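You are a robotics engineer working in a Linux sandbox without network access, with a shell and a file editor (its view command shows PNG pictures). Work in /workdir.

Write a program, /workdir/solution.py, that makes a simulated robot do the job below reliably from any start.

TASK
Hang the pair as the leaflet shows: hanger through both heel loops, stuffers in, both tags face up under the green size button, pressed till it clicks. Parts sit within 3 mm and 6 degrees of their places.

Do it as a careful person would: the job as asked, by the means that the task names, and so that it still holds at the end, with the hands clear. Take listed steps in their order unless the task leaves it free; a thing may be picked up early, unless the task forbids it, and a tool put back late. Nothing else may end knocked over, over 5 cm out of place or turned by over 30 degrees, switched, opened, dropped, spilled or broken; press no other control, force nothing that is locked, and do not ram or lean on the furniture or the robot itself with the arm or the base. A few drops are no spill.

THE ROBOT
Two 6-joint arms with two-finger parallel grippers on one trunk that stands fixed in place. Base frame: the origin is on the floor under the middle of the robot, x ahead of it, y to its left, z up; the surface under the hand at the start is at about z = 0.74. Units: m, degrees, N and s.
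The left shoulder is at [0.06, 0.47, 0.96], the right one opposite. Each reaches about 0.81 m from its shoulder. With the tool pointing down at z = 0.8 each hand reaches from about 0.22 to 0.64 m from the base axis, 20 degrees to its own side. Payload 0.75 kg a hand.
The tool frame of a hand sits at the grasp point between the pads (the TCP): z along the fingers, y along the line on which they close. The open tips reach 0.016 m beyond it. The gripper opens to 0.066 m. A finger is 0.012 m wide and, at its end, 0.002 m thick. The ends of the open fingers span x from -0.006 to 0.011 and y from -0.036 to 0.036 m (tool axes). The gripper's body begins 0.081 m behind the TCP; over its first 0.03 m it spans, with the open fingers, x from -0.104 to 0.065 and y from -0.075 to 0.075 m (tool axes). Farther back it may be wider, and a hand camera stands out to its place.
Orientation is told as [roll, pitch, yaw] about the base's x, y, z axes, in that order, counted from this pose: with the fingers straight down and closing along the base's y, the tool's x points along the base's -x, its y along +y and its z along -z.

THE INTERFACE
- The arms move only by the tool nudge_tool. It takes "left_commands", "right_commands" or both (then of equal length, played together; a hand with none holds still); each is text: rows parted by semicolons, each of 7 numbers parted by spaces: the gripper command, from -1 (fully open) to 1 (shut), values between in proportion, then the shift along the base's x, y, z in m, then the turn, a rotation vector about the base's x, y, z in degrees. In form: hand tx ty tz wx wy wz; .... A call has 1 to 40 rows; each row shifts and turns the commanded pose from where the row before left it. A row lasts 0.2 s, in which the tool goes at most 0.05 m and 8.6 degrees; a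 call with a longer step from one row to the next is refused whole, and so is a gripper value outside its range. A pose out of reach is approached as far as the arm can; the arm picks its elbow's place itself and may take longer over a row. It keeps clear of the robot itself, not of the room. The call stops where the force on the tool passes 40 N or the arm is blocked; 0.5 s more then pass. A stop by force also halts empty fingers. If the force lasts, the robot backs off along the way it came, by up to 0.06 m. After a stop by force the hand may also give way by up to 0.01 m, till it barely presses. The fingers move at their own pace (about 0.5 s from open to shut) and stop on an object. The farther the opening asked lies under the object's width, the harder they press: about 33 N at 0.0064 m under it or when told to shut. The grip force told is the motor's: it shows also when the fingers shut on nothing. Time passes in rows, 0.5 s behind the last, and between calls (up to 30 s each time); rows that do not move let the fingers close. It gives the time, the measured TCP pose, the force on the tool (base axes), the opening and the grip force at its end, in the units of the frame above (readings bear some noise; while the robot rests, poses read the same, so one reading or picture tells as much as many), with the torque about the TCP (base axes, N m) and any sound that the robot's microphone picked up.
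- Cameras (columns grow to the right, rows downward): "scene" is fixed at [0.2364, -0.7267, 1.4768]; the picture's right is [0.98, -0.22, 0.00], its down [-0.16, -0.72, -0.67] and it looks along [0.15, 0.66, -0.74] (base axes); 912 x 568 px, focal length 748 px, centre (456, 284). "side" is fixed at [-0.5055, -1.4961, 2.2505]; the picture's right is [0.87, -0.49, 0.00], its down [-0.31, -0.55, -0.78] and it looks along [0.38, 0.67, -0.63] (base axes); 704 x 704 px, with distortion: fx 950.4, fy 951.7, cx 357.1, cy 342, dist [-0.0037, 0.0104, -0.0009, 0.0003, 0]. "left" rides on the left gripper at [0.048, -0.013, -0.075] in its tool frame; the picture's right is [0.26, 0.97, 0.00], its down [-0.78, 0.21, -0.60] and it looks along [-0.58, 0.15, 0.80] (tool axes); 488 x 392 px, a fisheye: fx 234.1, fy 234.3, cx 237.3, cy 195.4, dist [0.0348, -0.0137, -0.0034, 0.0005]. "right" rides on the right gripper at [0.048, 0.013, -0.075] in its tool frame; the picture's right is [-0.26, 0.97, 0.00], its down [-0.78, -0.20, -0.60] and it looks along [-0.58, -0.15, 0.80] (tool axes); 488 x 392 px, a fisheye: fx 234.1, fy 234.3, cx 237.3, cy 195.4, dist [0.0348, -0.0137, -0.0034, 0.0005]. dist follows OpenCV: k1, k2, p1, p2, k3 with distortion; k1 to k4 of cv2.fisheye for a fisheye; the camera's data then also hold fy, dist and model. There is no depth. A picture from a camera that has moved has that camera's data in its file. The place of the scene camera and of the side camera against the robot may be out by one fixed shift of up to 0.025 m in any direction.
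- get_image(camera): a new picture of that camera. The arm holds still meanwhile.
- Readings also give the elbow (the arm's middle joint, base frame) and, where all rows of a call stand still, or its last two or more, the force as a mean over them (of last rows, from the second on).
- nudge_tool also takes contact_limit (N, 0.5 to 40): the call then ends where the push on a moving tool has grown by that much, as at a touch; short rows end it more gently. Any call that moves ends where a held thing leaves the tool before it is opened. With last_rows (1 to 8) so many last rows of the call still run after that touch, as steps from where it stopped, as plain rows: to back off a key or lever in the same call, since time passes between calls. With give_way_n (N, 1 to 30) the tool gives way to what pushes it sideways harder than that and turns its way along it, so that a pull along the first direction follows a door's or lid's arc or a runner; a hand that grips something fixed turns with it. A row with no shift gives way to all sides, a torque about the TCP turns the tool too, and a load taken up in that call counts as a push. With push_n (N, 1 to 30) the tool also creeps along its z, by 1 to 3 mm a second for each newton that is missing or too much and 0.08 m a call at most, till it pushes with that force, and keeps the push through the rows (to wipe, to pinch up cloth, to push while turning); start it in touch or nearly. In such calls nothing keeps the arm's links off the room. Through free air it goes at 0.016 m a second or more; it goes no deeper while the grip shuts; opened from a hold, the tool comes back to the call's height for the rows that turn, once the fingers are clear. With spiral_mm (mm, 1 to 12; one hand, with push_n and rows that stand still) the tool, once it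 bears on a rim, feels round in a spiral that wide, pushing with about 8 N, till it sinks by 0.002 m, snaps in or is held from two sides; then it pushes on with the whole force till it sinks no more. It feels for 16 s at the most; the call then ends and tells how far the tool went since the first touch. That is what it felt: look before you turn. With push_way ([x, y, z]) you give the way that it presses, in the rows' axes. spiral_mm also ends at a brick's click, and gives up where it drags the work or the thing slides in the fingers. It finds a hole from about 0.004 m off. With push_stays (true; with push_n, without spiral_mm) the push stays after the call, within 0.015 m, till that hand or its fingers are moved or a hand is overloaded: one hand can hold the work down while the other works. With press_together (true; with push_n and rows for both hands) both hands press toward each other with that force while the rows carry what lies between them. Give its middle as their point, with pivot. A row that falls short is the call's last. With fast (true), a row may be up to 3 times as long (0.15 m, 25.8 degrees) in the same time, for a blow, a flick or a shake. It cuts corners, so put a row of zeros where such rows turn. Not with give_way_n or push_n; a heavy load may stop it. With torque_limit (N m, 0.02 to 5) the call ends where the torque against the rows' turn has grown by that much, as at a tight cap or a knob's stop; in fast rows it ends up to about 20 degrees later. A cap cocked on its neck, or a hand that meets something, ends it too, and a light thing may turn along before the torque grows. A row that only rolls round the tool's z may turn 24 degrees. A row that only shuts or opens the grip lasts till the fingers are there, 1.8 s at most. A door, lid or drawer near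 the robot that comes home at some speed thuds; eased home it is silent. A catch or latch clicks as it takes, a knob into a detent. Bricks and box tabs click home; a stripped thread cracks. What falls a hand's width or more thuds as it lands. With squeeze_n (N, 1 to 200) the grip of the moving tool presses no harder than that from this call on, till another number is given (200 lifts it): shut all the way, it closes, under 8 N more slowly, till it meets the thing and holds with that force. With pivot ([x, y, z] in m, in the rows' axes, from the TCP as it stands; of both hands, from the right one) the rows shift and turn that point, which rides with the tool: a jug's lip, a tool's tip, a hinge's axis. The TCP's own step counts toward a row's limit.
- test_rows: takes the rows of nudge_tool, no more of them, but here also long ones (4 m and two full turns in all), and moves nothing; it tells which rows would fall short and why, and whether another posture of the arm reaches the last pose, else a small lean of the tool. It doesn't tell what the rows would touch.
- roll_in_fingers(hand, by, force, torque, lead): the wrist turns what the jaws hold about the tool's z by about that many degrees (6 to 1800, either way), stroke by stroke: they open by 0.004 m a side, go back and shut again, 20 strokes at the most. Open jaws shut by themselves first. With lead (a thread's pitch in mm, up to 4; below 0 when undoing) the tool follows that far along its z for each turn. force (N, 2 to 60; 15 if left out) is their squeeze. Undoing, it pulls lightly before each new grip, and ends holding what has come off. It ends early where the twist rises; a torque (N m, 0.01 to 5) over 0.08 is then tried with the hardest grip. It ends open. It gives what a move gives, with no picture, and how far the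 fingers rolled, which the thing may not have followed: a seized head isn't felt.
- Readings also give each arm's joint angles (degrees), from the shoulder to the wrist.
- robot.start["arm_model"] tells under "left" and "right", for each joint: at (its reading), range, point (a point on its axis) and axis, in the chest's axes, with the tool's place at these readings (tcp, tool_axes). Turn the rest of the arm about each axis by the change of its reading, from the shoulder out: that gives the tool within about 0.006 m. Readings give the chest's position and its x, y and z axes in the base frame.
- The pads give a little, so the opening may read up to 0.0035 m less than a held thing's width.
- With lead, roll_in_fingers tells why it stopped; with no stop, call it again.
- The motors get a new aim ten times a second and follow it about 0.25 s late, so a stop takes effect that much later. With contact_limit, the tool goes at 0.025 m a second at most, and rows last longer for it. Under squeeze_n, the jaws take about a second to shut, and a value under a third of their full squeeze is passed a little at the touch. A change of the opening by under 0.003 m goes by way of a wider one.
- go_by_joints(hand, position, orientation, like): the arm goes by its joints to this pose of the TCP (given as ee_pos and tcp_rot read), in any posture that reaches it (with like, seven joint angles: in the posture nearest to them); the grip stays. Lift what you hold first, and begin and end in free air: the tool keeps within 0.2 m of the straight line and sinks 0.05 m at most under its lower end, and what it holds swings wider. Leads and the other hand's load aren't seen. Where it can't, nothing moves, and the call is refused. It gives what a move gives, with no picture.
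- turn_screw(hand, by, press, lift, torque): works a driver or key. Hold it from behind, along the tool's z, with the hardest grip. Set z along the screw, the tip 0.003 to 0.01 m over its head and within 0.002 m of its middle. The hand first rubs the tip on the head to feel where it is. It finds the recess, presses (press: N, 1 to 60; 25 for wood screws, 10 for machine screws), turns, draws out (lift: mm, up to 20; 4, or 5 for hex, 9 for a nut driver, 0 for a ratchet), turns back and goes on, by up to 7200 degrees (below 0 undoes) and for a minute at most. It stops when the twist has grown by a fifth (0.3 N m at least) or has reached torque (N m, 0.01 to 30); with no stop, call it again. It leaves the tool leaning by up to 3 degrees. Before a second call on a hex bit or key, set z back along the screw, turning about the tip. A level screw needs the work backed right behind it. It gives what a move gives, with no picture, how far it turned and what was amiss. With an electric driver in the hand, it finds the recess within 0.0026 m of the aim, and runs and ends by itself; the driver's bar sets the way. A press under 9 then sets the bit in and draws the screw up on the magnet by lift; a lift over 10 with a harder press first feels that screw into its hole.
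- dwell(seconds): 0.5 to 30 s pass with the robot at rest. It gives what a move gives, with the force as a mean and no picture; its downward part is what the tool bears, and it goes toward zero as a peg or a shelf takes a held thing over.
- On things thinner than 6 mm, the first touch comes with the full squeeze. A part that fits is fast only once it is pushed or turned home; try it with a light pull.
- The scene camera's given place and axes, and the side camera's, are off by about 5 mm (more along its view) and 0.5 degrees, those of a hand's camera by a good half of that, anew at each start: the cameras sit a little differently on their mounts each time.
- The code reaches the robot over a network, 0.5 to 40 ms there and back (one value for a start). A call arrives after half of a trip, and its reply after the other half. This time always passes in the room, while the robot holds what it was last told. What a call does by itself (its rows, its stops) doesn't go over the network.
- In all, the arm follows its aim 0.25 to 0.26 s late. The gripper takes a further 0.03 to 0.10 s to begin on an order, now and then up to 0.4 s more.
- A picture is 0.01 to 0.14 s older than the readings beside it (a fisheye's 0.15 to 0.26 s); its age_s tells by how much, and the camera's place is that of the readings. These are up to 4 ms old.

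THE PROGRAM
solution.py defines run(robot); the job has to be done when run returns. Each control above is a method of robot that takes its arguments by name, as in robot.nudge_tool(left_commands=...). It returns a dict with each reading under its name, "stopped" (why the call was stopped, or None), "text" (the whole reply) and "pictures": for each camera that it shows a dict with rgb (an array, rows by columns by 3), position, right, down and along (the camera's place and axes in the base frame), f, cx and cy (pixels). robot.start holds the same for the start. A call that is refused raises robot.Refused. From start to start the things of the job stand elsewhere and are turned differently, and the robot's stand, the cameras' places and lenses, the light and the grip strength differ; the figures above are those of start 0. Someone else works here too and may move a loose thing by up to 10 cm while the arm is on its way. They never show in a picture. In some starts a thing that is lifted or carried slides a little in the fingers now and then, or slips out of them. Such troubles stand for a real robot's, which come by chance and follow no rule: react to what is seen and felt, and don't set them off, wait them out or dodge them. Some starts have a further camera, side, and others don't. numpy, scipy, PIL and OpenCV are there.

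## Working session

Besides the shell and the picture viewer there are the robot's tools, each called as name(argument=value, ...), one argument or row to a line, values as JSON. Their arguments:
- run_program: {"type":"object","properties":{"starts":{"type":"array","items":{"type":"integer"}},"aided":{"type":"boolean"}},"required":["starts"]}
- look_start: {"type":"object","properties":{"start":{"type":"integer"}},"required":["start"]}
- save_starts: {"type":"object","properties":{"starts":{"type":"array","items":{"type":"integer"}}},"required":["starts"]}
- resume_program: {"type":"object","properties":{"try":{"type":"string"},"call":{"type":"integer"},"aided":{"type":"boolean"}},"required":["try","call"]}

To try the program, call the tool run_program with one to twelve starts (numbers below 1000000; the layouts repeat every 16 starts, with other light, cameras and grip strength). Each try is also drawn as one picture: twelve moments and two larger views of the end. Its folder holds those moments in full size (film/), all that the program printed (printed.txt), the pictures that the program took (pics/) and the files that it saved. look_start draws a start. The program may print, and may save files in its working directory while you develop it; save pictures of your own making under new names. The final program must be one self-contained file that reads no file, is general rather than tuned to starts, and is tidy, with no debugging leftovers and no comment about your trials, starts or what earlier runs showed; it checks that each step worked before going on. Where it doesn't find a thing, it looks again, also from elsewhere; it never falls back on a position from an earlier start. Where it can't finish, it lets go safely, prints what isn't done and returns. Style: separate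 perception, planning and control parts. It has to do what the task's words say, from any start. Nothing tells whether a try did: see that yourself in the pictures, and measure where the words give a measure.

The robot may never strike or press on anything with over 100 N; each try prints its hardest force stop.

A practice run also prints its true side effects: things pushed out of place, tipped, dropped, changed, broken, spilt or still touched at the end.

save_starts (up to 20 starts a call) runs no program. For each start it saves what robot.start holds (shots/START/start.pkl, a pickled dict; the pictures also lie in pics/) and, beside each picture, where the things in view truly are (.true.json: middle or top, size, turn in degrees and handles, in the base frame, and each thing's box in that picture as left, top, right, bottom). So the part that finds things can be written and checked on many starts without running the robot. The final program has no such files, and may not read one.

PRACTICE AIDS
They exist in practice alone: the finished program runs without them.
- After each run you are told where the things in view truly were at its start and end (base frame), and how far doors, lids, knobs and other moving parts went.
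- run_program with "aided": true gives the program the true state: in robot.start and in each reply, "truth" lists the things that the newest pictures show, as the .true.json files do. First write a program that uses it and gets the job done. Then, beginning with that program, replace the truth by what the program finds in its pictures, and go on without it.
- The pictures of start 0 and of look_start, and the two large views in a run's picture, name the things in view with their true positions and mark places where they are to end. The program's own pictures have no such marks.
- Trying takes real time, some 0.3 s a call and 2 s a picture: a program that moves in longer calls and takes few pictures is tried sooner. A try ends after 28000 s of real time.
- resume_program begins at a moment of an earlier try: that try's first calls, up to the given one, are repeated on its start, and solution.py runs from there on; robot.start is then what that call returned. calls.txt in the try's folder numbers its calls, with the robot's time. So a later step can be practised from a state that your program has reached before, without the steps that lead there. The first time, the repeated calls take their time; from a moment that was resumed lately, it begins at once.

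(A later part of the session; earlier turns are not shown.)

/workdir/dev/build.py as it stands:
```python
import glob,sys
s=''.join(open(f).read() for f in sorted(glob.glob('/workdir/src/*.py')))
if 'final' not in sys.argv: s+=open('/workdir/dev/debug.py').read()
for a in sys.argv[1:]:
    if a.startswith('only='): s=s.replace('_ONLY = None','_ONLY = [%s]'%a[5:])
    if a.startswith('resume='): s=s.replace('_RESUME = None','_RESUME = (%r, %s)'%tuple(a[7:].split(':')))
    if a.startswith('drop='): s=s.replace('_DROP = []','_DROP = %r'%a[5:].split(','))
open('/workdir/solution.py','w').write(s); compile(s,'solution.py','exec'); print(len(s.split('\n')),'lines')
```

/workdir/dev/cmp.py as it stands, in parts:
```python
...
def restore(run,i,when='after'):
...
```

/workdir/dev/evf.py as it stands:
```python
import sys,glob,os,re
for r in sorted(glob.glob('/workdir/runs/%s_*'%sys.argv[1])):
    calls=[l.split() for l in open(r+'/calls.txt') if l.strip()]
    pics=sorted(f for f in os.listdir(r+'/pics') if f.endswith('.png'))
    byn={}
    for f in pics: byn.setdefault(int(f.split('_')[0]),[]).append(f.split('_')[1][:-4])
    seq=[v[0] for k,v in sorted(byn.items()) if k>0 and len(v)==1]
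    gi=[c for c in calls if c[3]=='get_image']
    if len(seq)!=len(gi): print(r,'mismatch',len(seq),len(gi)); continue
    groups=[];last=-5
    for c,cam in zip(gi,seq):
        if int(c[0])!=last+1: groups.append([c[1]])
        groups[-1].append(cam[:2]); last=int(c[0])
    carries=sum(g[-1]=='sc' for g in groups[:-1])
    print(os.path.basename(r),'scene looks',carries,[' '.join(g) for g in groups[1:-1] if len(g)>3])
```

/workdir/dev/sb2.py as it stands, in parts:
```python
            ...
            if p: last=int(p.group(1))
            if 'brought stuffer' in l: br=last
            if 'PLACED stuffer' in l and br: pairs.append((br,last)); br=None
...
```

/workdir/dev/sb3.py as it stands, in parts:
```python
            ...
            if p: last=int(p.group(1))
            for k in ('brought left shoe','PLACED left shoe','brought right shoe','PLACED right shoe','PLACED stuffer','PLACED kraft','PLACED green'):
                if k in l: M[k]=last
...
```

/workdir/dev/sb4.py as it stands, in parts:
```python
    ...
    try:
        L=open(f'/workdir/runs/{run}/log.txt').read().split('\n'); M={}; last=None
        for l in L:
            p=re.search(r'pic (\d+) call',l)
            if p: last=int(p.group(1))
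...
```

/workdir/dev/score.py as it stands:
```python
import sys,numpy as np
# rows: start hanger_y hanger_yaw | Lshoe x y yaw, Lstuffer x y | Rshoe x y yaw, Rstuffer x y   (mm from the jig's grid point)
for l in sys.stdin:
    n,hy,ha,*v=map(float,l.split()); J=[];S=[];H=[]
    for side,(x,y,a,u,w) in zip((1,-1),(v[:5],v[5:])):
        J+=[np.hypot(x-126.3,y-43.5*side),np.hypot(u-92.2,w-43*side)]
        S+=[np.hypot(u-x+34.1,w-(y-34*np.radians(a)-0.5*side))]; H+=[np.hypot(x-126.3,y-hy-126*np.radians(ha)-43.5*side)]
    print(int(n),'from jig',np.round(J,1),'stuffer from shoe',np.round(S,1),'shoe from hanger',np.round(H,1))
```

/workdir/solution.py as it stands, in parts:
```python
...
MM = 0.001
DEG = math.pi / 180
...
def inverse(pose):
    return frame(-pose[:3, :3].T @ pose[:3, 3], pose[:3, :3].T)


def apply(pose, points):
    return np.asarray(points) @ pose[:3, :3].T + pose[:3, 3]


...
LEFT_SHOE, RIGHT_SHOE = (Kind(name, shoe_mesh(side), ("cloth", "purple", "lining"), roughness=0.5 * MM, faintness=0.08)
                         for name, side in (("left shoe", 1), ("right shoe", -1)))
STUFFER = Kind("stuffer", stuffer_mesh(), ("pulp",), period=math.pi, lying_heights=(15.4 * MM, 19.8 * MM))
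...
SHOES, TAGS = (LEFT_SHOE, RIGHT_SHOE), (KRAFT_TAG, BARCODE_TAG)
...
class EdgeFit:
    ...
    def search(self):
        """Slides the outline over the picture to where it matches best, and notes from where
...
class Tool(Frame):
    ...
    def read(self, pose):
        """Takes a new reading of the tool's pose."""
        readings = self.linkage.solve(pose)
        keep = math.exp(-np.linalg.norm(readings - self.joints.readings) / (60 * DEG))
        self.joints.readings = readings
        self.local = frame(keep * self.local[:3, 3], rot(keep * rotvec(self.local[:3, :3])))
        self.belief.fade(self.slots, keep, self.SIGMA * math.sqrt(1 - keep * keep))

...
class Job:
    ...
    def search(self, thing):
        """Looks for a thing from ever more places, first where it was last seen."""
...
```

```bash
cd /workdir && cp bak/src_051/*.py src/ && python dev/build.py final && cmp solution.py bak/solution_final_051.py && echo reverted; cat > dev/sb5.py <<'E'
from cmp import *
import os,re
for run in sys.argv[1:]:
  try:
    L=open(f'/workdir/runs/{run}/log.txt').read().split('\n'); pairs=[]; last=None; b=None
    for l in L:
        p=re.search(r'pic (\d+) call',l)
        if p: last=int(p.group(1))
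        if 'brought stuffer' in l: b=last
        if 'PLACED stuffer' in l: pairs.append((b,last))
    for b,e in pairs:
        s0,d,pic=restore(run,b); k=[i for i,t in enumerate(s0.things) if t.kind is STUFFER and t.held][0]
        s1,_,_=restore(run,e); row=[]
        for sc in (s0,s1):
            t=sc.things[k]; sh=min((x for x in sc.things if x.kind in SHOES),key=lambda x:np.linalg.norm(x.middle-t.middle))
            side=1 if sh.kind is LEFT_SHOE else -1
            P=inverse(sh.pose)@t.pose; m=apply(inverse(sh.pose),t.middle)/MM
            row+=[P[0,3]/MM-46.8,P[1,3]/MM*side,P[2,3]/MM-23.3,P[1,2]/DEG*side,m[1]*side]
        if abs(row[0])<6 and abs(row[1])<6: print(run[:3],run[9:],side,d['camera'][0],*['%5.1f'%v for v in row],flush=True)
  except Exception as ex: print('#',run,repr(ex)[:60],file=sys.stderr)
E
cd dev; timeout 280 python sb5.py $(ls ../runs | grep -E "^(050|052)") > /tmp/land.txt; sort -k6,6n /tmp/land.txt
```

```text
2949 lines
reverted
052 1137 -1 r   0.3  -2.2   3.5   2.0  -1.1  -0.6  -1.2   0.2  -1.5  -2.1
052 1154 -1 r  -0.9  -2.2   3.8   2.4  -0.8  -1.0  -1.9   0.1  -0.5  -2.2
052 1156 -1 r  -0.6  -1.6   3.9   1.8  -0.5  -0.3  -1.2   0.0  -1.4  -1.9
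050 1125 -1 r  -0.3  -1.3   3.2   0.5  -1.0   0.1  -1.1  -0.0  -1.6  -2.0
052 1151 -1 r   0.6  -1.1   2.8   2.1   0.1   0.7  -0.9  -0.2  -1.9  -2.0
052 1151 -1 r   0.0  -1.0   3.9   1.9   0.1   0.8  -0.9   0.2  -1.8  -1.9
052 1151 1 r   0.8  -1.0   2.7   2.8   0.6   1.2  -1.2  -0.1  -1.0  -1.7
052 1149 -1 r   0.3  -0.9   3.6   2.2   0.3  -0.2  -0.6   0.2  -2.3  -1.8
052 1149 -1 r  -0.4  -0.9   3.4   1.9   0.2  -0.4  -1.1   0.4  -1.5  -2.0
052 1154 1 r   0.8  -0.9   4.0   1.5  -0.0   0.9  -0.3  -0.7  -2.2  -1.5
050 1133 -1 r   0.6  -0.8   3.7   0.0  -0.8   0.3  -0.5  -0.2  -2.2  -1.7
052 1150 -1 r  -0.4  -0.8   3.7   1.9   0.2  -0.3  -1.4   0.3  -1.2  -2.1
052 1153 -1 r  -0.9  -0.8   3.2   1.7   0.2  -0.6  -1.3   0.2  -1.5  -2.1
052 1155 -1 r   0.2  -0.8   3.2   1.8   0.3   0.3  -0.4   0.3   1.3   0.3
052 1137 1 r  -1.7  -0.7   4.1   2.3   0.6  -0.9  -0.4   0.3   2.4   1.0
052 1148 -1 r   0.7  -0.7   3.1   1.8   0.3   0.3  -1.1   0.2  -1.4  -1.9
052 1149 1 r  -0.1  -0.7   2.1   2.0   0.4   0.6  -0.4   0.2   2.4   0.9
052 1153 1 r  -0.1  -0.7   3.5   2.6   0.8   0.2  -0.7   0.1   2.3   0.6
052 1155 -1 r  -0.3  -0.7   3.0   2.0   0.4  -0.2  -0.5   0.2  -2.3  -1.8
052 1156 1 r  -0.1  -0.7   3.3   1.9   0.4   0.4  -0.4   0.2   2.6   1.1
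052 1137 -1 r  -0.0  -0.6   3.3   1.7   0.3  -0.2  -1.4   0.3  -1.4  -2.2
052 1148 1 r   0.0  -0.6   3.0   1.5   0.3  -0.4  -0.6   0.3   2.2   0.6
052 1150 -1 r  -0.0  -0.6   4.6   1.7   0.4  -0.1  -1.1   0.1  -1.6  -2.0
052 1154 1 r  -0.4  -0.6   4.0   1.8   0.4  -0.5  -0.6  -0.5  -1.8  -1.5
050 1122 -1 r  -0.1  -0.5   3.7  -0.3  -0.6   0.5  -0.3  -0.1   1.8   0.7
050 1126 -1 r  -0.0  -0.5   3.9  -0.3  -0.6   1.0  -1.1   0.1  -1.9  -2.1
050 1131 -1 r   1.4  -0.5   3.8  -0.3  -0.6   1.1  -0.7   0.2  -1.9  -1.8
052 1151 -1 r   0.4  -0.5   3.9   2.3   0.8   0.7  -0.4   0.0   2.0   0.7
052 1151 1 r  -1.0  -0.5   1.6   2.2   0.7   0.0  -0.7   0.0   2.3   0.6
052 1152 -1 r   0.4  -0.5   3.9   1.6   0.4   0.1  -0.4   0.1   1.6   0.5
052 1155 -1 r   1.4  -0.5   4.4   1.8   0.5   1.6  -0.6   0.0  -2.1  -1.8
052 1155 1 r   0.3  -0.5   2.8   2.3   0.8   0.5  -0.3   0.3   2.3   0.9
050 1126 1 r   1.1  -0.4   4.1   0.3  -0.2   0.7   0.3   0.2   1.8   1.3
050 1134 -1 r   0.4  -0.4   3.3  -0.5  -0.7   0.4  -0.6   0.3  -2.3  -1.9
050 1135 -1 r   0.1  -0.4   3.7  -0.3  -0.6  -0.3   0.3   0.4   1.3   1.0
050 1135 1 r   0.5  -0.4   2.7   0.5  -0.1   0.4  -0.5  -0.3  -1.3  -1.3
052 1151 1 r   0.6  -0.4   5.6   2.5   1.0   1.1   0.4   0.0   2.4   1.7
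052 1153 -1 r  -0.1  -0.4   3.4   2.0   0.7   0.6  -1.5   0.3  -1.5  -2.3
052 1155 -1 r   0.9  -0.4   3.7   1.9   0.6   0.3  -0.7   0.3  -2.1  -1.8
052 1148 -1 r  -0.1  -0.3   4.4   0.9   0.2  -0.6  -0.6   0.3   1.5   0.3
052 1150 -1 r  -0.2  -0.3   1.8   0.7   0.1  -0.4  -0.8   0.3  -1.8  -1.8
052 1154 1 r   0.4  -0.3   3.3   2.6   1.1   0.7   0.6  -0.0   1.8   1.6
050 1131 1 r   0.7  -0.2   2.0   0.5   0.1   1.0   0.5   0.3   2.0   1.6
050 1122 1 r   0.9  -0.1   3.8   1.0   0.4   0.7   0.2  -0.1   2.0   1.3
052 1149 -1 r   0.2  -0.1   3.3   1.8   0.9   0.3  -0.3   0.5  -2.4  -1.6
052 1150 1 r  -0.2  -0.1   4.1   1.9   0.9  -0.6   0.4   0.2   2.1   1.6
052 1152 1 r   0.0  -0.1   3.9   1.6   0.8   1.2   0.3   0.1   2.1   1.5
052 1154 -1 r   0.2  -0.1   4.1   1.7   0.9  -0.9  -0.8   0.2  -1.9  -1.8
050 1132 -1 r   0.6   0.2   3.6  -0.3   0.1   0.7  -0.2   0.2   1.8   0.8
050 1133 1 r  -0.0   0.2   3.6  -0.1   0.1  -0.4  -0.9   0.0  -1.7  -1.9
052 1153 -1 r   0.2   0.2   3.0   1.5   1.0   0.3  -0.2   0.6   1.3   0.5
052 1156 -1 r  -0.3   0.2   2.7   1.6   1.1  -0.6  -0.4   0.2   1.4   0.3
050 1125 1 l  -0.3   0.4   2.9   0.2   0.5  -0.8   0.4  -0.2   1.9   1.5
050 1126 -1 r   0.2   0.6   3.3  -1.6  -0.3  -0.0   1.0   0.2   0.8   1.5
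050 1134 1 r   0.9   0.6   2.8   0.6   1.0   0.7   0.9   0.4   1.7   1.8
050 1122 1 r   1.2   1.0   3.5   0.1   1.0   0.9   0.8  -0.4   1.9   1.9
050 1132 1 r   1.2   1.0   3.4   0.8   1.4   0.8   1.2   0.3   1.2   1.9
052 1150 -1 r  -0.4   1.3   1.3   1.1   1.9  -1.0   0.9   0.1   1.1   1.5
```

run_program(
  starts=[1157,1158,1159,1160,1161,1162,1163,1164,1165,1166,1167,1168],
)

```text
start 1157: the program ran to its end; ended at 626 s after 444 calls; force stops 0; side effects: none; picture: runs/053_start1157/film.png
truly, at the start (base frame, m): studded hanger middle [0.407, 0.347, 0.771], turned -97.0 degrees; kraft tag middle [0.403, 0.247, 0.763], turned -97.0 degrees; barcode tag middle [0.395, 0.183, 0.763], turned -97.0 degrees; light blue trainer middle [0.515, -0.291, 0.782], turned 85.0 degrees; pulp stuffer middle [0.439, -0.129, 0.772], turned 74.0 degrees; light blue trainer middle [0.656, 0.035, 0.782], turned -61.0 degrees; pulp stuffer middle [0.445, -0.192, 0.772], turned -86.0 degrees; green size button middle [0.506, -0.124, 0.748], turned -66.0 degrees; tag rest middle [0.408, 0.282, 0.751], turned -97.0 degrees; yellow size button middle [0.57, 0.27, 0.748], turned -90.0 degrees; shoe strap middle [0.506, -0.291, 0.802], turned to -0.0 degrees (shut 0.0, open 110.0); red size button middle [0.61, 0.33, 0.748], turned -90.0 degrees; shoe strap middle [0.665, 0.04, 0.802], turned to -0.0 degrees (shut 0.0, open 110.0)
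truly, at the end (base frame, m): studded hanger middle [0.456, 0.001, 0.819], turned -92.0 degrees; kraft tag middle [0.455, 0.021, 0.815], turned 179.0 degrees; barcode tag middle [0.453, -0.019, 0.816], turned -1.0 degrees; light blue trainer middle [0.583, 0.043, 0.782], turned -90.0 degrees; pulp stuffer middle [0.548, 0.044, 0.795], turned 91.0 degrees; light blue trainer middle [0.583, -0.043, 0.782], turned -90.0 degrees; pulp stuffer middle [0.55, -0.044, 0.795], turned -90.0 degrees; green size button middle [0.454, 0.001, 0.825], turned -54.0 degrees; tag rest middle [0.408, 0.282, 0.751], turned -97.0 degrees
truly, parts that move: shoe strap turns from 0 (shut) to 110 (open) degrees: -0 at the start, -0 to -0 on the way, -0 at the end; shoe strap turns from 0 (shut) to 110 (open) degrees: -0 at the start, -0 to -0 on the way, -0 at the end; shoe strap turns from 0 (shut) to 110 (open) degrees: -0 at the start, -0 to -0 on the way, -0 at the end; shoe strap turns from 0 (shut) to 110 (open) degrees: -0 at the start, -0 to -0 on the way, -0 at the end; shoe strap turns from 0 (shut) to 110 (open) degrees: -0 at the start, -0 to -0 on the way, -0 at the end; shoe strap turns from 0 (shut) to 110 (open) degrees: -0 at the start, -0 to -0 on the way, -0 at the end; shoe strap turns from 0 (shut) to 110 (open) degrees: -0 at the start, -0 to -0 on the way, -0 at the end; shoe strap turns from 0 (shut) to 110 (open) degrees: -0 at the start, -0 to -0 on the way, -0 at the end
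The pair is hung.

start 1158: the program ran to its end; ended at 450 s after 343 calls; force stops 0; side effects: none; picture: runs/053_start1158/film.png
truly, at the start (base frame, m): studded hanger middle [0.3, 0.268, 0.771], turned -101.0 degrees; kraft tag middle [0.289, 0.168, 0.763], turned -101.0 degrees; barcode tag middle [0.276, 0.104, 0.763], turned -101.0 degrees; light blue trainer middle [0.296, -0.459, 0.782], turned -135.0 degrees; pulp stuffer middle [0.318, 0.003, 0.772], turned -83.0 degrees; light blue trainer middle [0.347, -0.254, 0.782], turned -74.0 degrees; pulp stuffer middle [0.485, -0.256, 0.772], turned 37.0 degrees; green size button middle [0.387, 0.233, 0.748], turned 85.0 degrees; shoe strap middle [0.356, -0.252, 0.802], turned to -0.0 degrees (shut 0.0, open 110.0); yellow size button middle [0.42, 0.17, 0.748], turned -90.0 degrees; tag rest middle [0.296, 0.202, 0.751], turned -101.0 degrees; red size button middle [0.46, 0.23, 0.748], turned -90.0 degrees; shoe strap middle [0.303, -0.465, 0.802], turned to -0.0 degrees (shut 0.0, open 110.0); leaflet middle [0.67, -0.139, 0.873], turned -103.0 degrees
truly, at the end (base frame, m): studded hanger middle [0.306, -0.1, 0.819], turned -90.0 degrees; kraft tag middle [0.304, -0.081, 0.815], turned -180.0 degrees; barcode tag middle [0.304, -0.121, 0.816], turned 0.0 degrees; light blue trainer middle [0.433, -0.056, 0.782], turned -90.0 degrees; pulp stuffer middle [0.398, -0.056, 0.795], turned -91.0 degrees; light blue trainer middle [0.431, -0.143, 0.782], turned -90.0 degrees; pulp stuffer middle [0.396, -0.144, 0.795], turned 88.0 degrees; green size button middle [0.304, -0.1, 0.825], turned 148.0 degrees; tag rest middle [0.296, 0.202, 0.751], turned -101.0 degrees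; shoe strap middle [0.44, -0.143, 0.802], turned to -0.0 degrees (shut 0.0, open 110.0); yellow size button middle [0.42, 0.17, 0.748], turned -90.0 degrees; red size button middle [0.46, 0.23, 0.748], turned -90.0 degrees
truly, parts that move: shoe strap turns from 0 (shut) to 110 (open) degrees: -0 at the start, -0 to -0 on the way, -0 at the end; shoe strap turns from 0 (shut) to 110 (open) degrees: -0 at the start, -0 to -0 on the way, -0 at the end; shoe strap turns from 0 (shut) to 110 (open) degrees: -0 at the start, -0 to -0 on the way, -0 at the end; shoe strap turns from 0 (shut) to 110 (open) degrees: -0 at the start, -0 to -0 on the way, -0 at the end; shoe strap turns from 0 (shut) to 110 (open) degrees: -0 at the start, -0 to -0 on the way, -0 at the end; shoe strap turns from 0 (shut) to 110 (open) degrees: -0 at the start, -0 to -0 on the way, -0 at the end; shoe strap turns from 0 (shut) to 110 (open) degrees: -0 at the start, -0 to -0 on the way, -0 at the end; shoe strap turns from 0 (shut) to 110 (open) degrees: -0 at the start, -0 to -0 on the way, -0 at the end
The pair is hung.

start 1159: the program ran to its end; ended at 568 s after 410 calls; force stops 0; side effects: none; picture: runs/053_start1159/film.png
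truly, at the start (base frame, m): studded hanger middle [0.309, 0.47, 0.771], turned -101.0 degrees; kraft tag middle [0.299, 0.37, 0.763], turned -101.0 degrees; barcode tag middle [0.288, 0.306, 0.763], turned -101.0 degrees; light blue trainer middle [0.503, -0.214, 0.782], turned -97.0 degrees; pulp stuffer middle [0.31, -0.057, 0.772], turned 23.0 degrees; light blue trainer middle [0.517, -0.041, 0.782], turned -153.0 degrees; pulp stuffer middle [0.381, -0.311, 0.772], turned -45.0 degrees; green size button middle [0.306, 0.149, 0.748], turned 10.0 degrees; red size button middle [0.51, 0.38, 0.748], turned -90.0 degrees; yellow size button middle [0.47, 0.32, 0.748], turned -90.0 degrees; tag rest middle [0.306, 0.404, 0.751], turned -101.0 degrees; shoe strap middle [0.521, -0.049, 0.802], turned to -0.0 degrees (shut 0.0, open 110.0); shoe strap middle [0.513, -0.215, 0.802], turned to -0.0 degrees (shut 0.0, open 110.0)
truly, at the end (base frame, m): studded hanger middle [0.356, 0.049, 0.819], turned -90.0 degrees; kraft tag middle [0.355, 0.069, 0.815], turned 179.0 degrees; barcode tag middle [0.355, 0.029, 0.816], turned 0.0 degrees; light blue trainer middle [0.481, 0.093, 0.782], turned -90.0 degrees; pulp stuffer middle [0.447, 0.093, 0.795], turned 91.0 degrees; light blue trainer middle [0.482, 0.007, 0.782], turned -90.0 degrees; pulp stuffer middle [0.448, 0.006, 0.795], turned -91.0 degrees; green size button middle [0.354, 0.049, 0.825], turned 39.0 degrees; tag rest middle [0.306, 0.404, 0.751], turned -101.0 degrees
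truly, parts that move: shoe strap turns from 0 (shut) to 110 (open) degrees: -0 at the start, -0 to -0 on the way, -0 at the end; shoe strap turns from 0 (shut) to 110 (open) degrees: -0 at the start, -0 to -0 on the way, -0 at the end; shoe strap turns from 0 (shut) to 110 (open) degrees: -0 at the start, -0 to -0 on the way, -0 at the end; shoe strap turns from 0 (shut) to 110 (open) degrees: -0 at the start, -0 to -0 on the way, -0 at the end; shoe strap turns from 0 (shut) to 110 (open) degrees: -0 at the start, -0 to -0 on the way, -0 at the end; shoe strap turns from 0 (shut) to 110 (open) degrees: -0 at the start, -0 to -0 on the way, -0 at the end; shoe strap turns from 0 (shut) to 110 (open) degrees: -0 at the start, -0 to -0 on the way, -0 at the end; shoe strap turns from 0 (shut) to 110 (open) degrees: -0 at the start, -0 to -0 on the way, -0 at the end
The pair is hung.

start 1160: the program ran to its end; ended at 400 s after 284 calls; force stops 0; side effects: none; picture: runs/053_start1160/film.png
truly, at the start (base frame, m): studded hanger middle [0.33, 0.369, 0.771], turned -88.0 degrees; kraft tag middle [0.342, 0.27, 0.763], turned -88.0 degrees; barcode tag middle [0.344, 0.205, 0.763], turned -88.0 degrees; light blue trainer middle [0.527, -0.42, 0.782], turned -2.0 degrees; pulp stuffer middle [0.44, -0.185, 0.772], turned -142.0 degrees; light blue trainer middle [0.267, -0.192, 0.782], turned -150.0 degrees; pulp stuffer middle [0.447, -0.394, 0.772], turned 60.0 degrees; green size button middle [0.306, 0.126, 0.748], turned -69.0 degrees; yellow size button middle [0.42, 0.22, 0.748], turned -90.0 degrees; red size button middle [0.46, 0.28, 0.748], turned -90.0 degrees; tag rest middle [0.341, 0.305, 0.751], turned -88.0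 degrees; shoe strap middle [0.272, -0.2, 0.802], turned to -0.0 degrees (shut 0.0, open 110.0); leaflet middle [0.7, -0.083, 0.873], turned -97.0 degrees; shoe strap middle [0.527, -0.411, 0.802], turned to -0.0 degrees (shut 0.0, open 110.0)
truly, at the end (base frame, m): studded hanger middle [0.306, -0.049, 0.819], turned -91.0 degrees; kraft tag middle [0.304, -0.029, 0.815], turned 180.0 degrees; barcode tag middle [0.304, -0.07, 0.816], turned 0.0 degrees; light blue trainer middle [0.432, -0.006, 0.782], turned -90.0 degrees; pulp stuffer middle [0.398, -0.006, 0.795], turned -90.0 degrees; light blue trainer middle [0.432, -0.093, 0.782], turned -90.0 degrees; pulp stuffer middle [0.397, -0.091, 0.795], turned 89.0 degrees; green size button middle [0.304, -0.049, 0.825], turned -25.0 degrees; tag rest middle [0.341, 0.305, 0.751], turned -88.0 degrees; yellow size button middle [0.42, 0.22, 0.748], turned -90.0 degrees; shoe strap middle [0.441, -0.093, 0.802], turned to -0.0 degrees (shut 0.0, open 110.0)
truly, parts that move: shoe strap turns from 0 (shut) to 110 (open) degrees: -0 at the start, -0 to -0 on the way, -0 at the end; shoe strap turns from 0 (shut) to 110 (open) degrees: -0 at the start, -0 to -0 on the way, -0 at the end; shoe strap turns from 0 (shut) to 110 (open) degrees: -0 at the start, -0 to -0 on the way, -0 at the end; shoe strap turns from 0 (shut) to 110 (open) degrees: -0 at the start, -0 to -0 on the way, -0 at the end; shoe strap turns from 0 (shut) to 110 (open) degrees: -0 at the start, -0 to -0 on the way, -0 at the end; shoe strap turns from 0 (shut) to 110 (open) degrees: -0 at the start, -0 to -0 on the way, -0 at the end; shoe strap turns from 0 (shut) to 110 (open) degrees: -0 at the start, -0 to -0 on the way, -0 at the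 end; shoe strap turns from 0 (shut) to 110 (open) degrees: -0 at the start, -0 to -0 on the way, -0 at the end
The pair is hung.

start 1161: the program ran to its end; ended at 576 s after 388 calls; force stops 0; side effects: none; picture: runs/053_start1161/film.png
truly, at the start (base frame, m): studded hanger middle [0.375, 0.263, 0.771], turned -92.0 degrees; kraft tag middle [0.38, 0.163, 0.763], turned -92.0 degrees; barcode tag middle [0.378, 0.098, 0.763], turned -92.0 degrees; light blue trainer middle [0.609, -0.344, 0.782], turned -124.0 degrees; pulp stuffer middle [0.394, 0.027, 0.772], turned -70.0 degrees; light blue trainer middle [0.529, -0.091, 0.782], turned -14.0 degrees; pulp stuffer middle [0.549, -0.48, 0.772], turned -27.0 degrees; green size button middle [0.422, -0.159, 0.748], turned -59.0 degrees; tag rest middle [0.382, 0.198, 0.751], turned -92.0 degrees; yellow size button middle [0.52, 0.22, 0.748], turned -90.0 degrees; shoe strap middle [0.532, -0.082, 0.802], turned to -0.0 degrees (shut 0.0, open 110.0); red size button middle [0.56, 0.28, 0.748], turned -90.0 degrees
truly, at the end (base frame, m): studded hanger middle [0.406, -0.049, 0.819], turned -90.0 degrees; kraft tag middle [0.406, -0.029, 0.815], turned 178.0 degrees; barcode tag middle [0.404, -0.069, 0.816], turned -2.0 degrees; light blue trainer middle [0.532, -0.007, 0.782], turned -89.0 degrees; pulp stuffer middle [0.498, -0.094, 0.795], turned -90.0 degrees; light blue trainer middle [0.532, -0.093, 0.782], turned -90.0 degrees; pulp stuffer middle [0.497, -0.009, 0.795], turned -90.0 degrees; green size button middle [0.404, -0.049, 0.825], turned -57.0 degrees; tag rest middle [0.382, 0.198, 0.751], turned -92.0 degrees
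truly, parts that move: shoe strap turns from 0 (shut) to 110 (open) degrees: -0 at the start, -0 to -0 on the way, -0 at the end; shoe strap turns from 0 (shut) to 110 (open) degrees: -0 at the start, -0 to -0 on the way, -0 at the end; shoe strap turns from 0 (shut) to 110 (open) degrees: -0 at the start, -0 to -0 on the way, -0 at the end; shoe strap turns from 0 (shut) to 110 (open) degrees: -0 at the start, -0 to -0 on the way, -0 at the end; shoe strap turns from 0 (shut) to 110 (open) degrees: -0 at the start, -0 to -0 on the way, -0 at the end; shoe strap turns from 0 (shut) to 110 (open) degrees: -0 at the start, -0 to -0 on the way, -0 at the end; shoe strap turns from 0 (shut) to 110 (open) degrees: -0 at the start, -0 to -0 on the way, -0 at the end; shoe strap turns from 0 (shut) to 110 (open) degrees: -0 at the start, -0 to -0 on the way, -0 at the end
The pair is hung.

start 1162: the program ran to its end; ended at 397 s after 270 calls; force stops 0; side effects: none; picture: runs/053_start1162/film.png
truly, at the start (base frame, m): studded hanger middle [0.352, 0.333, 0.771], turned -86.0 degrees; kraft tag middle [0.369, 0.234, 0.763], turned -86.0 degrees; barcode tag middle [0.374, 0.169, 0.763], turned -86.0 degrees; light blue trainer middle [0.52, -0.419, 0.782], turned -41.0 degrees; pulp stuffer middle [0.341, -0.311, 0.772], turned -10.0 degrees; light blue trainer middle [0.521, -0.207, 0.782], turned -157.0 degrees; pulp stuffer middle [0.31, -0.196, 0.772], turned -107.0 degrees; green size button middle [0.395, 0.076, 0.748], turned 32.0 degrees; shoe strap middle [0.524, -0.216, 0.802], turned to -0.0 degrees (shut 0.0, open 110.0); tag rest middle [0.366, 0.269, 0.751], turned -86.0 degrees; shoe strap middle [0.526, -0.412,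 0.802], turned to -0.0 degrees (shut 0.0, open 110.0); yellow size button middle [0.52, 0.22, 0.748], turned -90.0 degrees
truly, at the end (base frame, m): studded hanger middle [0.406, -0.051, 0.819], turned -90.0 degrees; kraft tag middle [0.405, -0.031, 0.815], turned 179.0 degrees; barcode tag middle [0.405, -0.071, 0.816], turned 0.0 degrees; light blue trainer middle [0.532, -0.008, 0.782], turned -90.0 degrees; pulp stuffer middle [0.498, -0.007, 0.795], turned -89.0 degrees; light blue trainer middle [0.531, -0.094, 0.782], turned -89.0 degrees; pulp stuffer middle [0.497, -0.092, 0.795], turned -89.0 degrees; green size button middle [0.405, -0.051, 0.825], turned -1.0 degrees; tag rest middle [0.366, 0.269, 0.751], turned -86.0 degrees
truly, parts that move: shoe strap turns from 0 (shut) to 110 (open) degrees: -0 at the start, -0 to -0 on the way, -0 at the end; shoe strap turns from 0 (shut) to 110 (open) degrees: -0 at the start, -0 to -0 on the way, -0 at the end; shoe strap turns from 0 (shut) to 110 (open) degrees: -0 at the start, -0 to -0 on the way, -0 at the end; shoe strap turns from 0 (shut) to 110 (open) degrees: -0 at the start, -0 to -0 on the way, -0 at the end; shoe strap turns from 0 (shut) to 110 (open) degrees: -0 at the start, -0 to -0 on the way, -0 at the end; shoe strap turns from 0 (shut) to 110 (open) degrees: -0 at the start, -0 to -0 on the way, -0 at the end; shoe strap turns from 0 (shut) to 110 (open) degrees: -0 at the start, -0 to -0 on the way, -0 at the end; shoe strap turns from 0 (shut) to 110 (open) degrees: -0 at the start, -0 to -0 on the way, -0 at the end
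The pair is hung.

start 1163: the program ran to its end; ended at 535 s after 396 calls; force stops 0; side effects: none; picture: runs/053_start1163/film.png
truly, at the start (base frame, m): studded hanger middle [0.363, 0.286, 0.771], turned -87.0 degrees; kraft tag middle [0.378, 0.187, 0.763], turned -87.0 degrees; barcode tag middle [0.382, 0.122, 0.763], turned -87.0 degrees; light blue trainer middle [0.476, -0.396, 0.782], turned -151.0 degrees; pulp stuffer middle [0.316, -0.022, 0.772], turned 121.0 degrees; light blue trainer middle [0.559, -0.127, 0.782], turned 41.0 degrees; pulp stuffer middle [0.408, -0.228, 0.772], turned 25.0 degrees; green size button middle [0.428, -0.107, 0.748], turned -78.0 degrees; shoe strap middle [0.553, -0.119, 0.802], turned to -0.0 degrees (shut 0.0, open 110.0); shoe strap middle [0.481, -0.404, 0.802], turned to -0.0 degrees (shut 0.0, open 110.0); tag rest middle [0.376, 0.222, 0.751], turned -87.0 degrees; yellow size button middle [0.47, 0.17, 0.748], turned -90.0 degrees; red size button middle [0.51, 0.23, 0.748], turned -90.0 degrees; leaflet middle [0.785, -0.121, 0.873], turned -91.0 degrees
truly, at the end (base frame, m): studded hanger middle [0.356, -0.099, 0.819], turned -91.0 degrees; kraft tag middle [0.354, -0.08, 0.815], turned -180.0 degrees; barcode tag middle [0.355, -0.12, 0.816], turned 1.0 degrees; light blue trainer middle [0.482, -0.058, 0.782], turned -90.0 degrees; pulp stuffer middle [0.448, -0.141, 0.795], turned 91.0 degrees; light blue trainer middle [0.482, -0.143, 0.782], turned -89.0 degrees; pulp stuffer middle [0.448, -0.056, 0.795], turned -91.0 degrees; green size button middle [0.354, -0.099, 0.825], turned -96.0 degrees; tag rest middle [0.376, 0.222, 0.751], turned -87.0 degrees
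truly, parts that move: shoe strap turns from 0 (shut) to 110 (open) degrees: -0 at the start, -0 to -0 on the way, -0 at the end; shoe strap turns from 0 (shut) to 110 (open) degrees: -0 at the start, -0 to -0 on the way, -0 at the end; shoe strap turns from 0 (shut) to 110 (open) degrees: -0 at the start, -0 to -0 on the way, -0 at the end; shoe strap turns from 0 (shut) to 110 (open) degrees: -0 at the start, -0 to -0 on the way, -0 at the end; shoe strap turns from 0 (shut) to 110 (open) degrees: -0 at the start, -0 to -0 on the way, -0 at the end; shoe strap turns from 0 (shut) to 110 (open) degrees: -0 at the start, -0 to -0 on the way, -0 at the end; shoe strap turns from 0 (shut) to 110 (open) degrees: -0 at the start, -0 to -0 on the way, -0 at the end; shoe strap turns from 0 (shut) to 110 (open) degrees: -0 at the start, -0 to -0 on the way, -0 at the end
The pair is hung.

start 1164: the program ran to its end; ended at 492 s after 339 calls; force stops 0; side effects: none; picture: runs/053_start1164/film.png
truly, at the start (base frame, m): studded hanger middle [0.37, 0.199, 0.771], turned -93.0 degrees; kraft tag middle [0.373, 0.098, 0.763], turned -93.0 degrees; barcode tag middle [0.369, 0.033, 0.763], turned -93.0 degrees; light blue trainer middle [0.463, -0.571, 0.782], turned -91.0 degrees; pulp stuffer middle [0.319, -0.16, 0.772], turned -74.0 degrees; light blue trainer middle [0.411, -0.328, 0.782], turned -71.0 degrees; pulp stuffer middle [0.577, -0.193, 0.772], turned 158.0 degrees; green size button middle [0.397, -0.057, 0.748], turned 164.0 degrees; tag rest middle [0.375, 0.133, 0.751], turned -93.0 degrees; shoe strap middle [0.42, -0.325, 0.802], turned to -0.0 degrees (shut 0.0, open 110.0); yellow size button middle [0.52, 0.07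, 0.748], turned -90.0 degrees; red size button middle [0.56, 0.13, 0.748], turned -90.0 degrees; shoe strap middle [0.472, -0.57, 0.802], turned to -0.0 degrees (shut 0.0, open 110.0)
truly, at the end (base frame, m): studded hanger middle [0.405, -0.2, 0.819], turned -90.0 degrees; kraft tag middle [0.404, -0.18, 0.815], turned 180.0 degrees; barcode tag middle [0.404, -0.219, 0.816], turned 0.0 degrees; light blue trainer middle [0.532, -0.156, 0.782], turned -89.0 degrees; pulp stuffer middle [0.498, -0.156, 0.795], turned -90.0 degrees; light blue trainer middle [0.532, -0.243, 0.782], turned -90.0 degrees; pulp stuffer middle [0.497, -0.244, 0.795], turned 89.0 degrees; green size button middle [0.404, -0.2, 0.825], turned 153.0 degrees; tag rest middle [0.375, 0.133, 0.751], turned -93.0 degrees
truly, parts that move: shoe strap turns from 0 (shut) to 110 (open) degrees: -0 at the start, -0 to -0 on the way, -0 at the end; shoe strap turns from 0 (shut) to 110 (open) degrees: -0 at the start, -0 to -0 on the way, -0 at the end; shoe strap turns from 0 (shut) to 110 (open) degrees: -0 at the start, -0 to -0 on the way, -0 at the end; shoe strap turns from 0 (shut) to 110 (open) degrees: -0 at the start, -0 to -0 on the way, -0 at the end; shoe strap turns from 0 (shut) to 110 (open) degrees: -0 at the start, -0 to -0 on the way, -0 at the end; shoe strap turns from 0 (shut) to 110 (open) degrees: -0 at the start, -0 to -0 on the way, -0 at the end; shoe strap turns from 0 (shut) to 110 (open) degrees: -0 at the start, -0 to -0 on the way, -0 at the end; shoe strap turns from 0 (shut) to 110 (open) degrees: -0 at the start, -0 to -0 on the way, -0 at the end
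The pair is hung.

start 1165: the program ran to its end; ended at 617 s after 420 calls; force stops 0; side effects: none; picture: runs/053_start1165/film.png
truly, at the start (base frame, m): studded hanger middle [0.4, 0.249, 0.771], turned -109.0 degrees; kraft tag middle [0.376, 0.152, 0.763], turned -109.0 degrees; barcode tag middle [0.354, 0.09, 0.763], turned -109.0 degrees; light blue trainer middle [0.543, -0.084, 0.782], turned 20.0 degrees; pulp stuffer middle [0.594, -0.326, 0.772], turned 7.0 degrees; light blue trainer middle [0.397, -0.308, 0.782], turned -93.0 degrees; pulp stuffer middle [0.386, -0.472, 0.772], turned -180.0 degrees; green size button middle [0.601, 0.278, 0.748], turned 95.0 degrees; shoe strap middle [0.406, -0.309, 0.802], turned to -0.0 degrees (shut 0.0, open 110.0); shoe strap middle [0.539, -0.075, 0.802], turned to -0.0 degrees (shut 0.0, open 110.0); tag rest middle [0.387, 0.185, 0.751], turned -109.0 degrees; yellow size button middle [0.52, 0.17, 0.748], turned -90.0 degrees; red size button middle [0.56, 0.23, 0.748], turned -90.0 degrees
truly, at the end (base frame, m): studded hanger middle [0.406, -0.1, 0.819], turned -90.0 degrees; kraft tag middle [0.405, -0.08, 0.815], turned -180.0 degrees; barcode tag middle [0.405, -0.12, 0.816], turned 0.0 degrees; light blue trainer middle [0.533, -0.056, 0.782], turned -89.0 degrees; pulp stuffer middle [0.498, -0.142, 0.795], turned 88.0 degrees; light blue trainer middle [0.533, -0.144, 0.782], turned -89.0 degrees; pulp stuffer middle [0.499, -0.059, 0.795], turned 90.0 degrees; green size button middle [0.405, -0.101, 0.825], turned 109.0 degrees; tag rest middle [0.387, 0.185, 0.751], turned -109.0 degrees
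truly, parts that move: shoe strap turns from 0 (shut) to 110 (open) degrees: -0 at the start, -0 to -0 on the way, -0 at the end; shoe strap turns from 0 (shut) to 110 (open) degrees: -0 at the start, -0 to -0 on the way, -0 at the end; shoe strap turns from 0 (shut) to 110 (open) degrees: -0 at the start, -0 to -0 on the way, -0 at the end; shoe strap turns from 0 (shut) to 110 (open) degrees: -0 at the start, -0 to -0 on the way, -0 at the end; shoe strap turns from 0 (shut) to 110 (open) degrees: -0 at the start, -0 to -0 on the way, -0 at the end; shoe strap turns from 0 (shut) to 110 (open) degrees: -0 at the start, -0 to -0 on the way, -0 at the end; shoe strap turns from 0 (shut) to 110 (open) degrees: -0 at the start, -0 to -0 on the way, -0 at the end; shoe strap turns from 0 (shut) to 110 (open) degrees: -0 at the start, -0 to -0 on the way, -0 at the end
The pair is hung.

start 1166: the program ran to its end; ended at 446 s after 319 calls; force stops 0; side effects: none; picture: runs/053_start1166/film.png
truly, at the start (base frame, m): studded hanger middle [0.354, 0.127, 0.771], turned -95.0 degrees; kraft tag middle [0.354, 0.027, 0.763], turned -95.0 degrees; barcode tag middle [0.348, -0.038, 0.763], turned -95.0 degrees; light blue trainer middle [0.555, -0.525, 0.782], turned -75.0 degrees; pulp stuffer middle [0.544, -0.038, 0.772], turned 25.0 degrees; light blue trainer middle [0.495, -0.405, 0.782], turned 88.0 degrees; pulp stuffer middle [0.358, -0.34, 0.772], turned -49.0 degrees; green size button middle [0.479, -0.12, 0.748], turned -49.0 degrees; tag rest middle [0.357, 0.062, 0.751], turned -95.0 degrees; shoe strap middle [0.485, -0.404, 0.802], turned to -0.0 degrees (shut 0.0, open 110.0); yellow size button middle [0.52, 0.12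, 0.748], turned -90.0 degrees; red size button middle [0.56, 0.18, 0.748], turned -90.0 degrees; shoe strap middle [0.564, -0.523, 0.802], turned to -0.0 degrees (shut 0.0, open 110.0)
truly, at the end (base frame, m): studded hanger middle [0.406, -0.149, 0.819], turned -91.0 degrees; kraft tag middle [0.404, -0.129, 0.815], turned 179.0 degrees; barcode tag middle [0.404, -0.169, 0.816], turned -1.0 degrees; light blue trainer middle [0.532, -0.107, 0.782], turned -89.0 degrees; pulp stuffer middle [0.498, -0.106, 0.795], turned 90.0 degrees; light blue trainer middle [0.533, -0.193, 0.782], turned -90.0 degrees; pulp stuffer middle [0.498, -0.194, 0.795], turned -90.0 degrees; green size button middle [0.404, -0.149, 0.825], turned -49.0 degrees; tag rest middle [0.357, 0.062, 0.751], turned -95.0 degrees
truly, parts that move: shoe strap turns from 0 (shut) to 110 (open) degrees: -0 at the start, -0 to -0 on the way, -0 at the end; shoe strap turns from 0 (shut) to 110 (open) degrees: -0 at the start, -0 to -0 on the way, -0 at the end; shoe strap turns from 0 (shut) to 110 (open) degrees: -0 at the start, -0 to -0 on the way, -0 at the end; shoe strap turns from 0 (shut) to 110 (open) degrees: -0 at the start, -0 to -0 on the way, -0 at the end; shoe strap turns from 0 (shut) to 110 (open) degrees: -0 at the start, -0 to -0 on the way, -0 at the end; shoe strap turns from 0 (shut) to 110 (open) degrees: -0 at the start, -0 to -0 on the way, -0 at the end; shoe strap turns from 0 (shut) to 110 (open) degrees: -0 at the start, -0 to -0 on the way, -0 at the end; shoe strap turns from 0 (shut) to 110 (open) degrees: -0 at the start, -0 to -0 on the way, -0 at the end
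The pair is hung.

start 1167: the program ran to its end; ended at 768 s after 582 calls; force stops 0; side effects: none; picture: runs/053_start1167/film.png
truly, at the start (base frame, m): studded hanger middle [0.425, 0.331, 0.771], turned -101.0 degrees; kraft tag middle [0.414, 0.231, 0.763], turned -101.0 degrees; barcode tag middle [0.401, 0.167, 0.763], turned -101.0 degrees; light blue trainer middle [0.47, -0.47, 0.782], turned -109.0 degrees; pulp stuffer middle [0.446, -0.225, 0.772], turned 59.0 degrees; light blue trainer middle [0.57, -0.256, 0.782], turned -169.0 degrees; pulp stuffer middle [0.42, -0.155, 0.772], turned -62.0 degrees; green size button middle [0.519, -0.037, 0.748], turned -175.0 degrees; tag rest middle [0.421, 0.265, 0.751], turned -101.0 degrees; shoe strap middle [0.571, -0.266, 0.802], turned to -0.0 degrees (shut 0.0, open 110.0); yellow size button middle [0.57, 0.22, 0.748], turned -90.0 degrees; shoe strap middle [0.479, -0.472, 0.802], turned to -0.0 degrees (shut 0.0, open 110.0)
truly, at the end (base frame, m): studded hanger middle [0.456, -0.05, 0.819], turned -90.0 degrees; kraft tag middle [0.456, -0.029, 0.815], turned 178.0 degrees; barcode tag middle [0.454, -0.069, 0.816], turned -2.0 degrees; light blue trainer middle [0.583, -0.008, 0.782], turned -88.0 degrees; pulp stuffer middle [0.549, -0.007, 0.795], turned 90.0 degrees; light blue trainer middle [0.581, -0.093, 0.782], turned -90.0 degrees; pulp stuffer middle [0.549, -0.094, 0.795], turned -92.0 degrees; green size button middle [0.454, -0.05, 0.825], turned 112.0 degrees; tag rest middle [0.421, 0.265, 0.751], turned -101.0 degrees
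truly, parts that move: shoe strap turns from 0 (shut) to 110 (open) degrees: -0 at the start, -0 to -0 on the way, -0 at the end; shoe strap turns from 0 (shut) to 110 (open) degrees: -0 at the start, -0 to -0 on the way, -0 at the end; shoe strap turns from 0 (shut) to 110 (open) degrees: -0 at the start, -0 to -0 on the way, -0 at the end; shoe strap turns from 0 (shut) to 110 (open) degrees: -0 at the start, -0 to -0 on the way, -0 at the end; shoe strap turns from 0 (shut) to 110 (open) degrees: -0 at the start, -0 to -0 on the way, -0 at the end; shoe strap turns from 0 (shut) to 110 (open) degrees: -0 at the start, -0 to -0 on the way, -0 at the end; shoe strap turns from 0 (shut) to 110 (open) degrees: -0 at the start, -0 to -0 on the way, -0 at the end; shoe strap turns from 0 (shut) to 110 (open) degrees: -0 at the start, -0 to -0 on the way, -0 at the end
The pair is hung.

start 1168: the program ran to its end; ended at 670 s after 478 calls; force stops 0; side effects: none; picture: runs/053_start1168/film.png
truly, at the start (base frame, m): studded hanger middle [0.297, 0.316, 0.771], turned -97.0 degrees; kraft tag middle [0.294, 0.216, 0.763], turned -97.0 degrees; barcode tag middle [0.285, 0.152, 0.763], turned -97.0 degrees; light blue trainer middle [0.358, -0.362, 0.782], turned 13.0 degrees; pulp stuffer middle [0.354, -0.175, 0.772], turned 108.0 degrees; light blue trainer middle [0.47, 0.087, 0.782], turned 1.0 degrees; pulp stuffer middle [0.251, -0.248, 0.772], turned -116.0 degrees; green size button middle [0.201, 0.334, 0.748], turned -103.0 degrees; shoe strap middle [0.356, -0.353, 0.802], turned to -0.0 degrees (shut 0.0, open 110.0); shoe strap middle [0.47, 0.096, 0.802], turned to -0.0 degrees (shut 0.0, open 110.0); tag rest middle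 [0.298, 0.251, 0.751], turned -97.0 degrees; yellow size button middle [0.42, 0.22, 0.748], turned -90.0 degrees; red size button middle [0.46, 0.28, 0.748], turned -90.0 degrees; leaflet middle [0.714, -0.053, 0.873], turned -82.0 degrees
truly, at the end (base frame, m): studded hanger middle [0.306, -0.05, 0.819], turned -91.0 degrees; kraft tag middle [0.305, -0.031, 0.815], turned 178.0 degrees; barcode tag middle [0.305, -0.071, 0.816], turned -1.0 degrees; light blue trainer middle [0.433, -0.007, 0.782], turned -90.0 degrees; pulp stuffer middle [0.398, -0.093, 0.795], turned 88.0 degrees; light blue trainer middle [0.432, -0.093, 0.782], turned -90.0 degrees; pulp stuffer middle [0.398, -0.006, 0.795], turned -91.0 degrees; green size button middle [0.304, -0.05, 0.825], turned -2.0 degrees; tag rest middle [0.298, 0.251, 0.751], turned -97.0 degrees; shoe strap middle [0.441, -0.093, 0.802], turned to -0.0 degrees (shut 0.0, open 110.0); yellow size button middle [0.42, 0.22, 0.748], turned -90.0 degrees
truly, parts that move: shoe strap turns from 0 (shut) to 110 (open) degrees: -0 at the start, -0 to -0 on the way, -0 at the end; shoe strap turns from 0 (shut) to 110 (open) degrees: -0 at the start, -0 to -0 on the way, -0 at the end; shoe strap turns from 0 (shut) to 110 (open) degrees: -0 at the start, -0 to -0 on the way, -0 at the end; shoe strap turns from 0 (shut) to 110 (open) degrees: -0 at the start, -0 to -0 on the way, -0 at the end; shoe strap turns from 0 (shut) to 110 (open) degrees: -0 at the start, -0 to -0 on the way, -0 at the end; shoe strap turns from 0 (shut) to 110 (open) degrees: -0 at the start, -0 to -0 on the way, -0 at the end; shoe strap turns from 0 (shut) to 110 (open) degrees: -0 at the start, -0 to -0 on the way, -0 at the end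; shoe strap turns from 0 (shut) to 110 (open) degrees: -0 at the start, -0 to -0 on the way, -0 at the end
The pair is hung.
```

```bash
cd /workdir && python dev/score.py <<'E'
1157 1 -2 127 43 0 92 44 127 -43 0 94 -44
1158 0 0 127 44 0 92 44 125 -43 0 90 -44
1159 -1 0 125 43 0 91 43 126 -43 0 92 -44
1160 1 -1 126 44 0 92 44 126 -43 0 91 -41
1161 1 0 126 43 1 91 41 126 -43 0 92 -44
1162 -1 0 126 42 0 92 43 125 -44 1 91 -42
1163 1 -1 126 42 0 92 44 126 -43 1 92 -41
1164 0 0 126 44 1 92 44 126 -43 0 91 -44
1165 0 0 127 44 1 93 41 127 -44 1 92 -42
1166 1 -1 126 43 1 92 44 127 -43 0 92 -44
1167 0 0 127 42 2 93 43 125 -43 0 93 -44
1168 0 -1 127 43 0 92 44 126 -43 0 92 -43
E
python dev/evf.py 053; cmp solution.py bak/solution_final_051.py && echo same
```

```text
1157 from jig [0.9 1.  0.9 2.1] stuffer from shoe [1.7 1.9] shoe from hanger [3. 4.]
1158 from jig [0.9 1.  1.4 2.4] stuffer from shoe [1.  1.7] shoe from hanger [0.9 1.4]
1159 from jig [1.4 1.2 0.6 1. ] stuffer from shoe [0.5 1.5] shoe from hanger [1.4 1.5]
1160 from jig [0.6 1.  0.6 2.3] stuffer from shoe [0.5 1.7] shoe from hanger [1.7 1.7]
1161 from jig [0.6 2.3 0.6 1. ] stuffer from shoe [1.3 1.5] shoe from hanger [1.5 0.6]
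1162 from jig [1.5 0.2 1.4 1.6] stuffer from shoe [1.5 2.1] shoe from hanger [0.6 1.4]
1163 from jig [1.5 1.  0.6 2. ] stuffer from shoe [2.5 2.1] shoe from hanger [0.4 1.7]
1164 from jig [0.6 1.  0.6 1.6] stuffer from shoe [1.1 1.7] shoe from hanger [0.6 0.6]
1165 from jig [0.9 2.2 0.9 1. ] stuffer from shoe [1.9 2.3] shoe from hanger [0.9 0.9]
1166 from jig [0.6 1.  0.9 1. ] stuffer from shoe [2.1 1.7] shoe from hanger [0.8 1.8]
1167 from jig [1.7 0.8 1.4 1.3] stuffer from shoe [2.7 2.6] shoe from hanger [1.7 1.4]
1168 from jig [0.9 1.  0.6 0.2] stuffer from shoe [1.7 0.5] shoe from hanger [1.8 2.7]
053_start1157 scene looks 13 ['164.4 ri sc si']
053_start1158 scene looks 12 ['112.2 ri sc si']
053_start1159 scene looks 9 ['108.0 ri sc si', '275.1 le sc sc', '416.4 ri sc si']
053_start1160 scene looks 9 []
053_start1161 scene looks 10 []
053_start1162 scene looks 8 []
053_start1163 scene looks 13 []
053_start1164 scene looks 11 ['126.2 ri sc si', '373.7 le sc si']
053_start1165 scene looks 11 []
053_start1166 scene looks 10 []
053_start1167 scene looks 17 ['29.7 le sc si', '562.8 ri sc sc']
053_start1168 scene looks 16 ['78.8 ri sc si', '93.5 ri sc si', '105.0 sc si sc si sc', '143.3 ri sc si', '152.9 sc si sc si sc', '197.2 ri sc si', '209.9 sc si sc si sc']
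same
```

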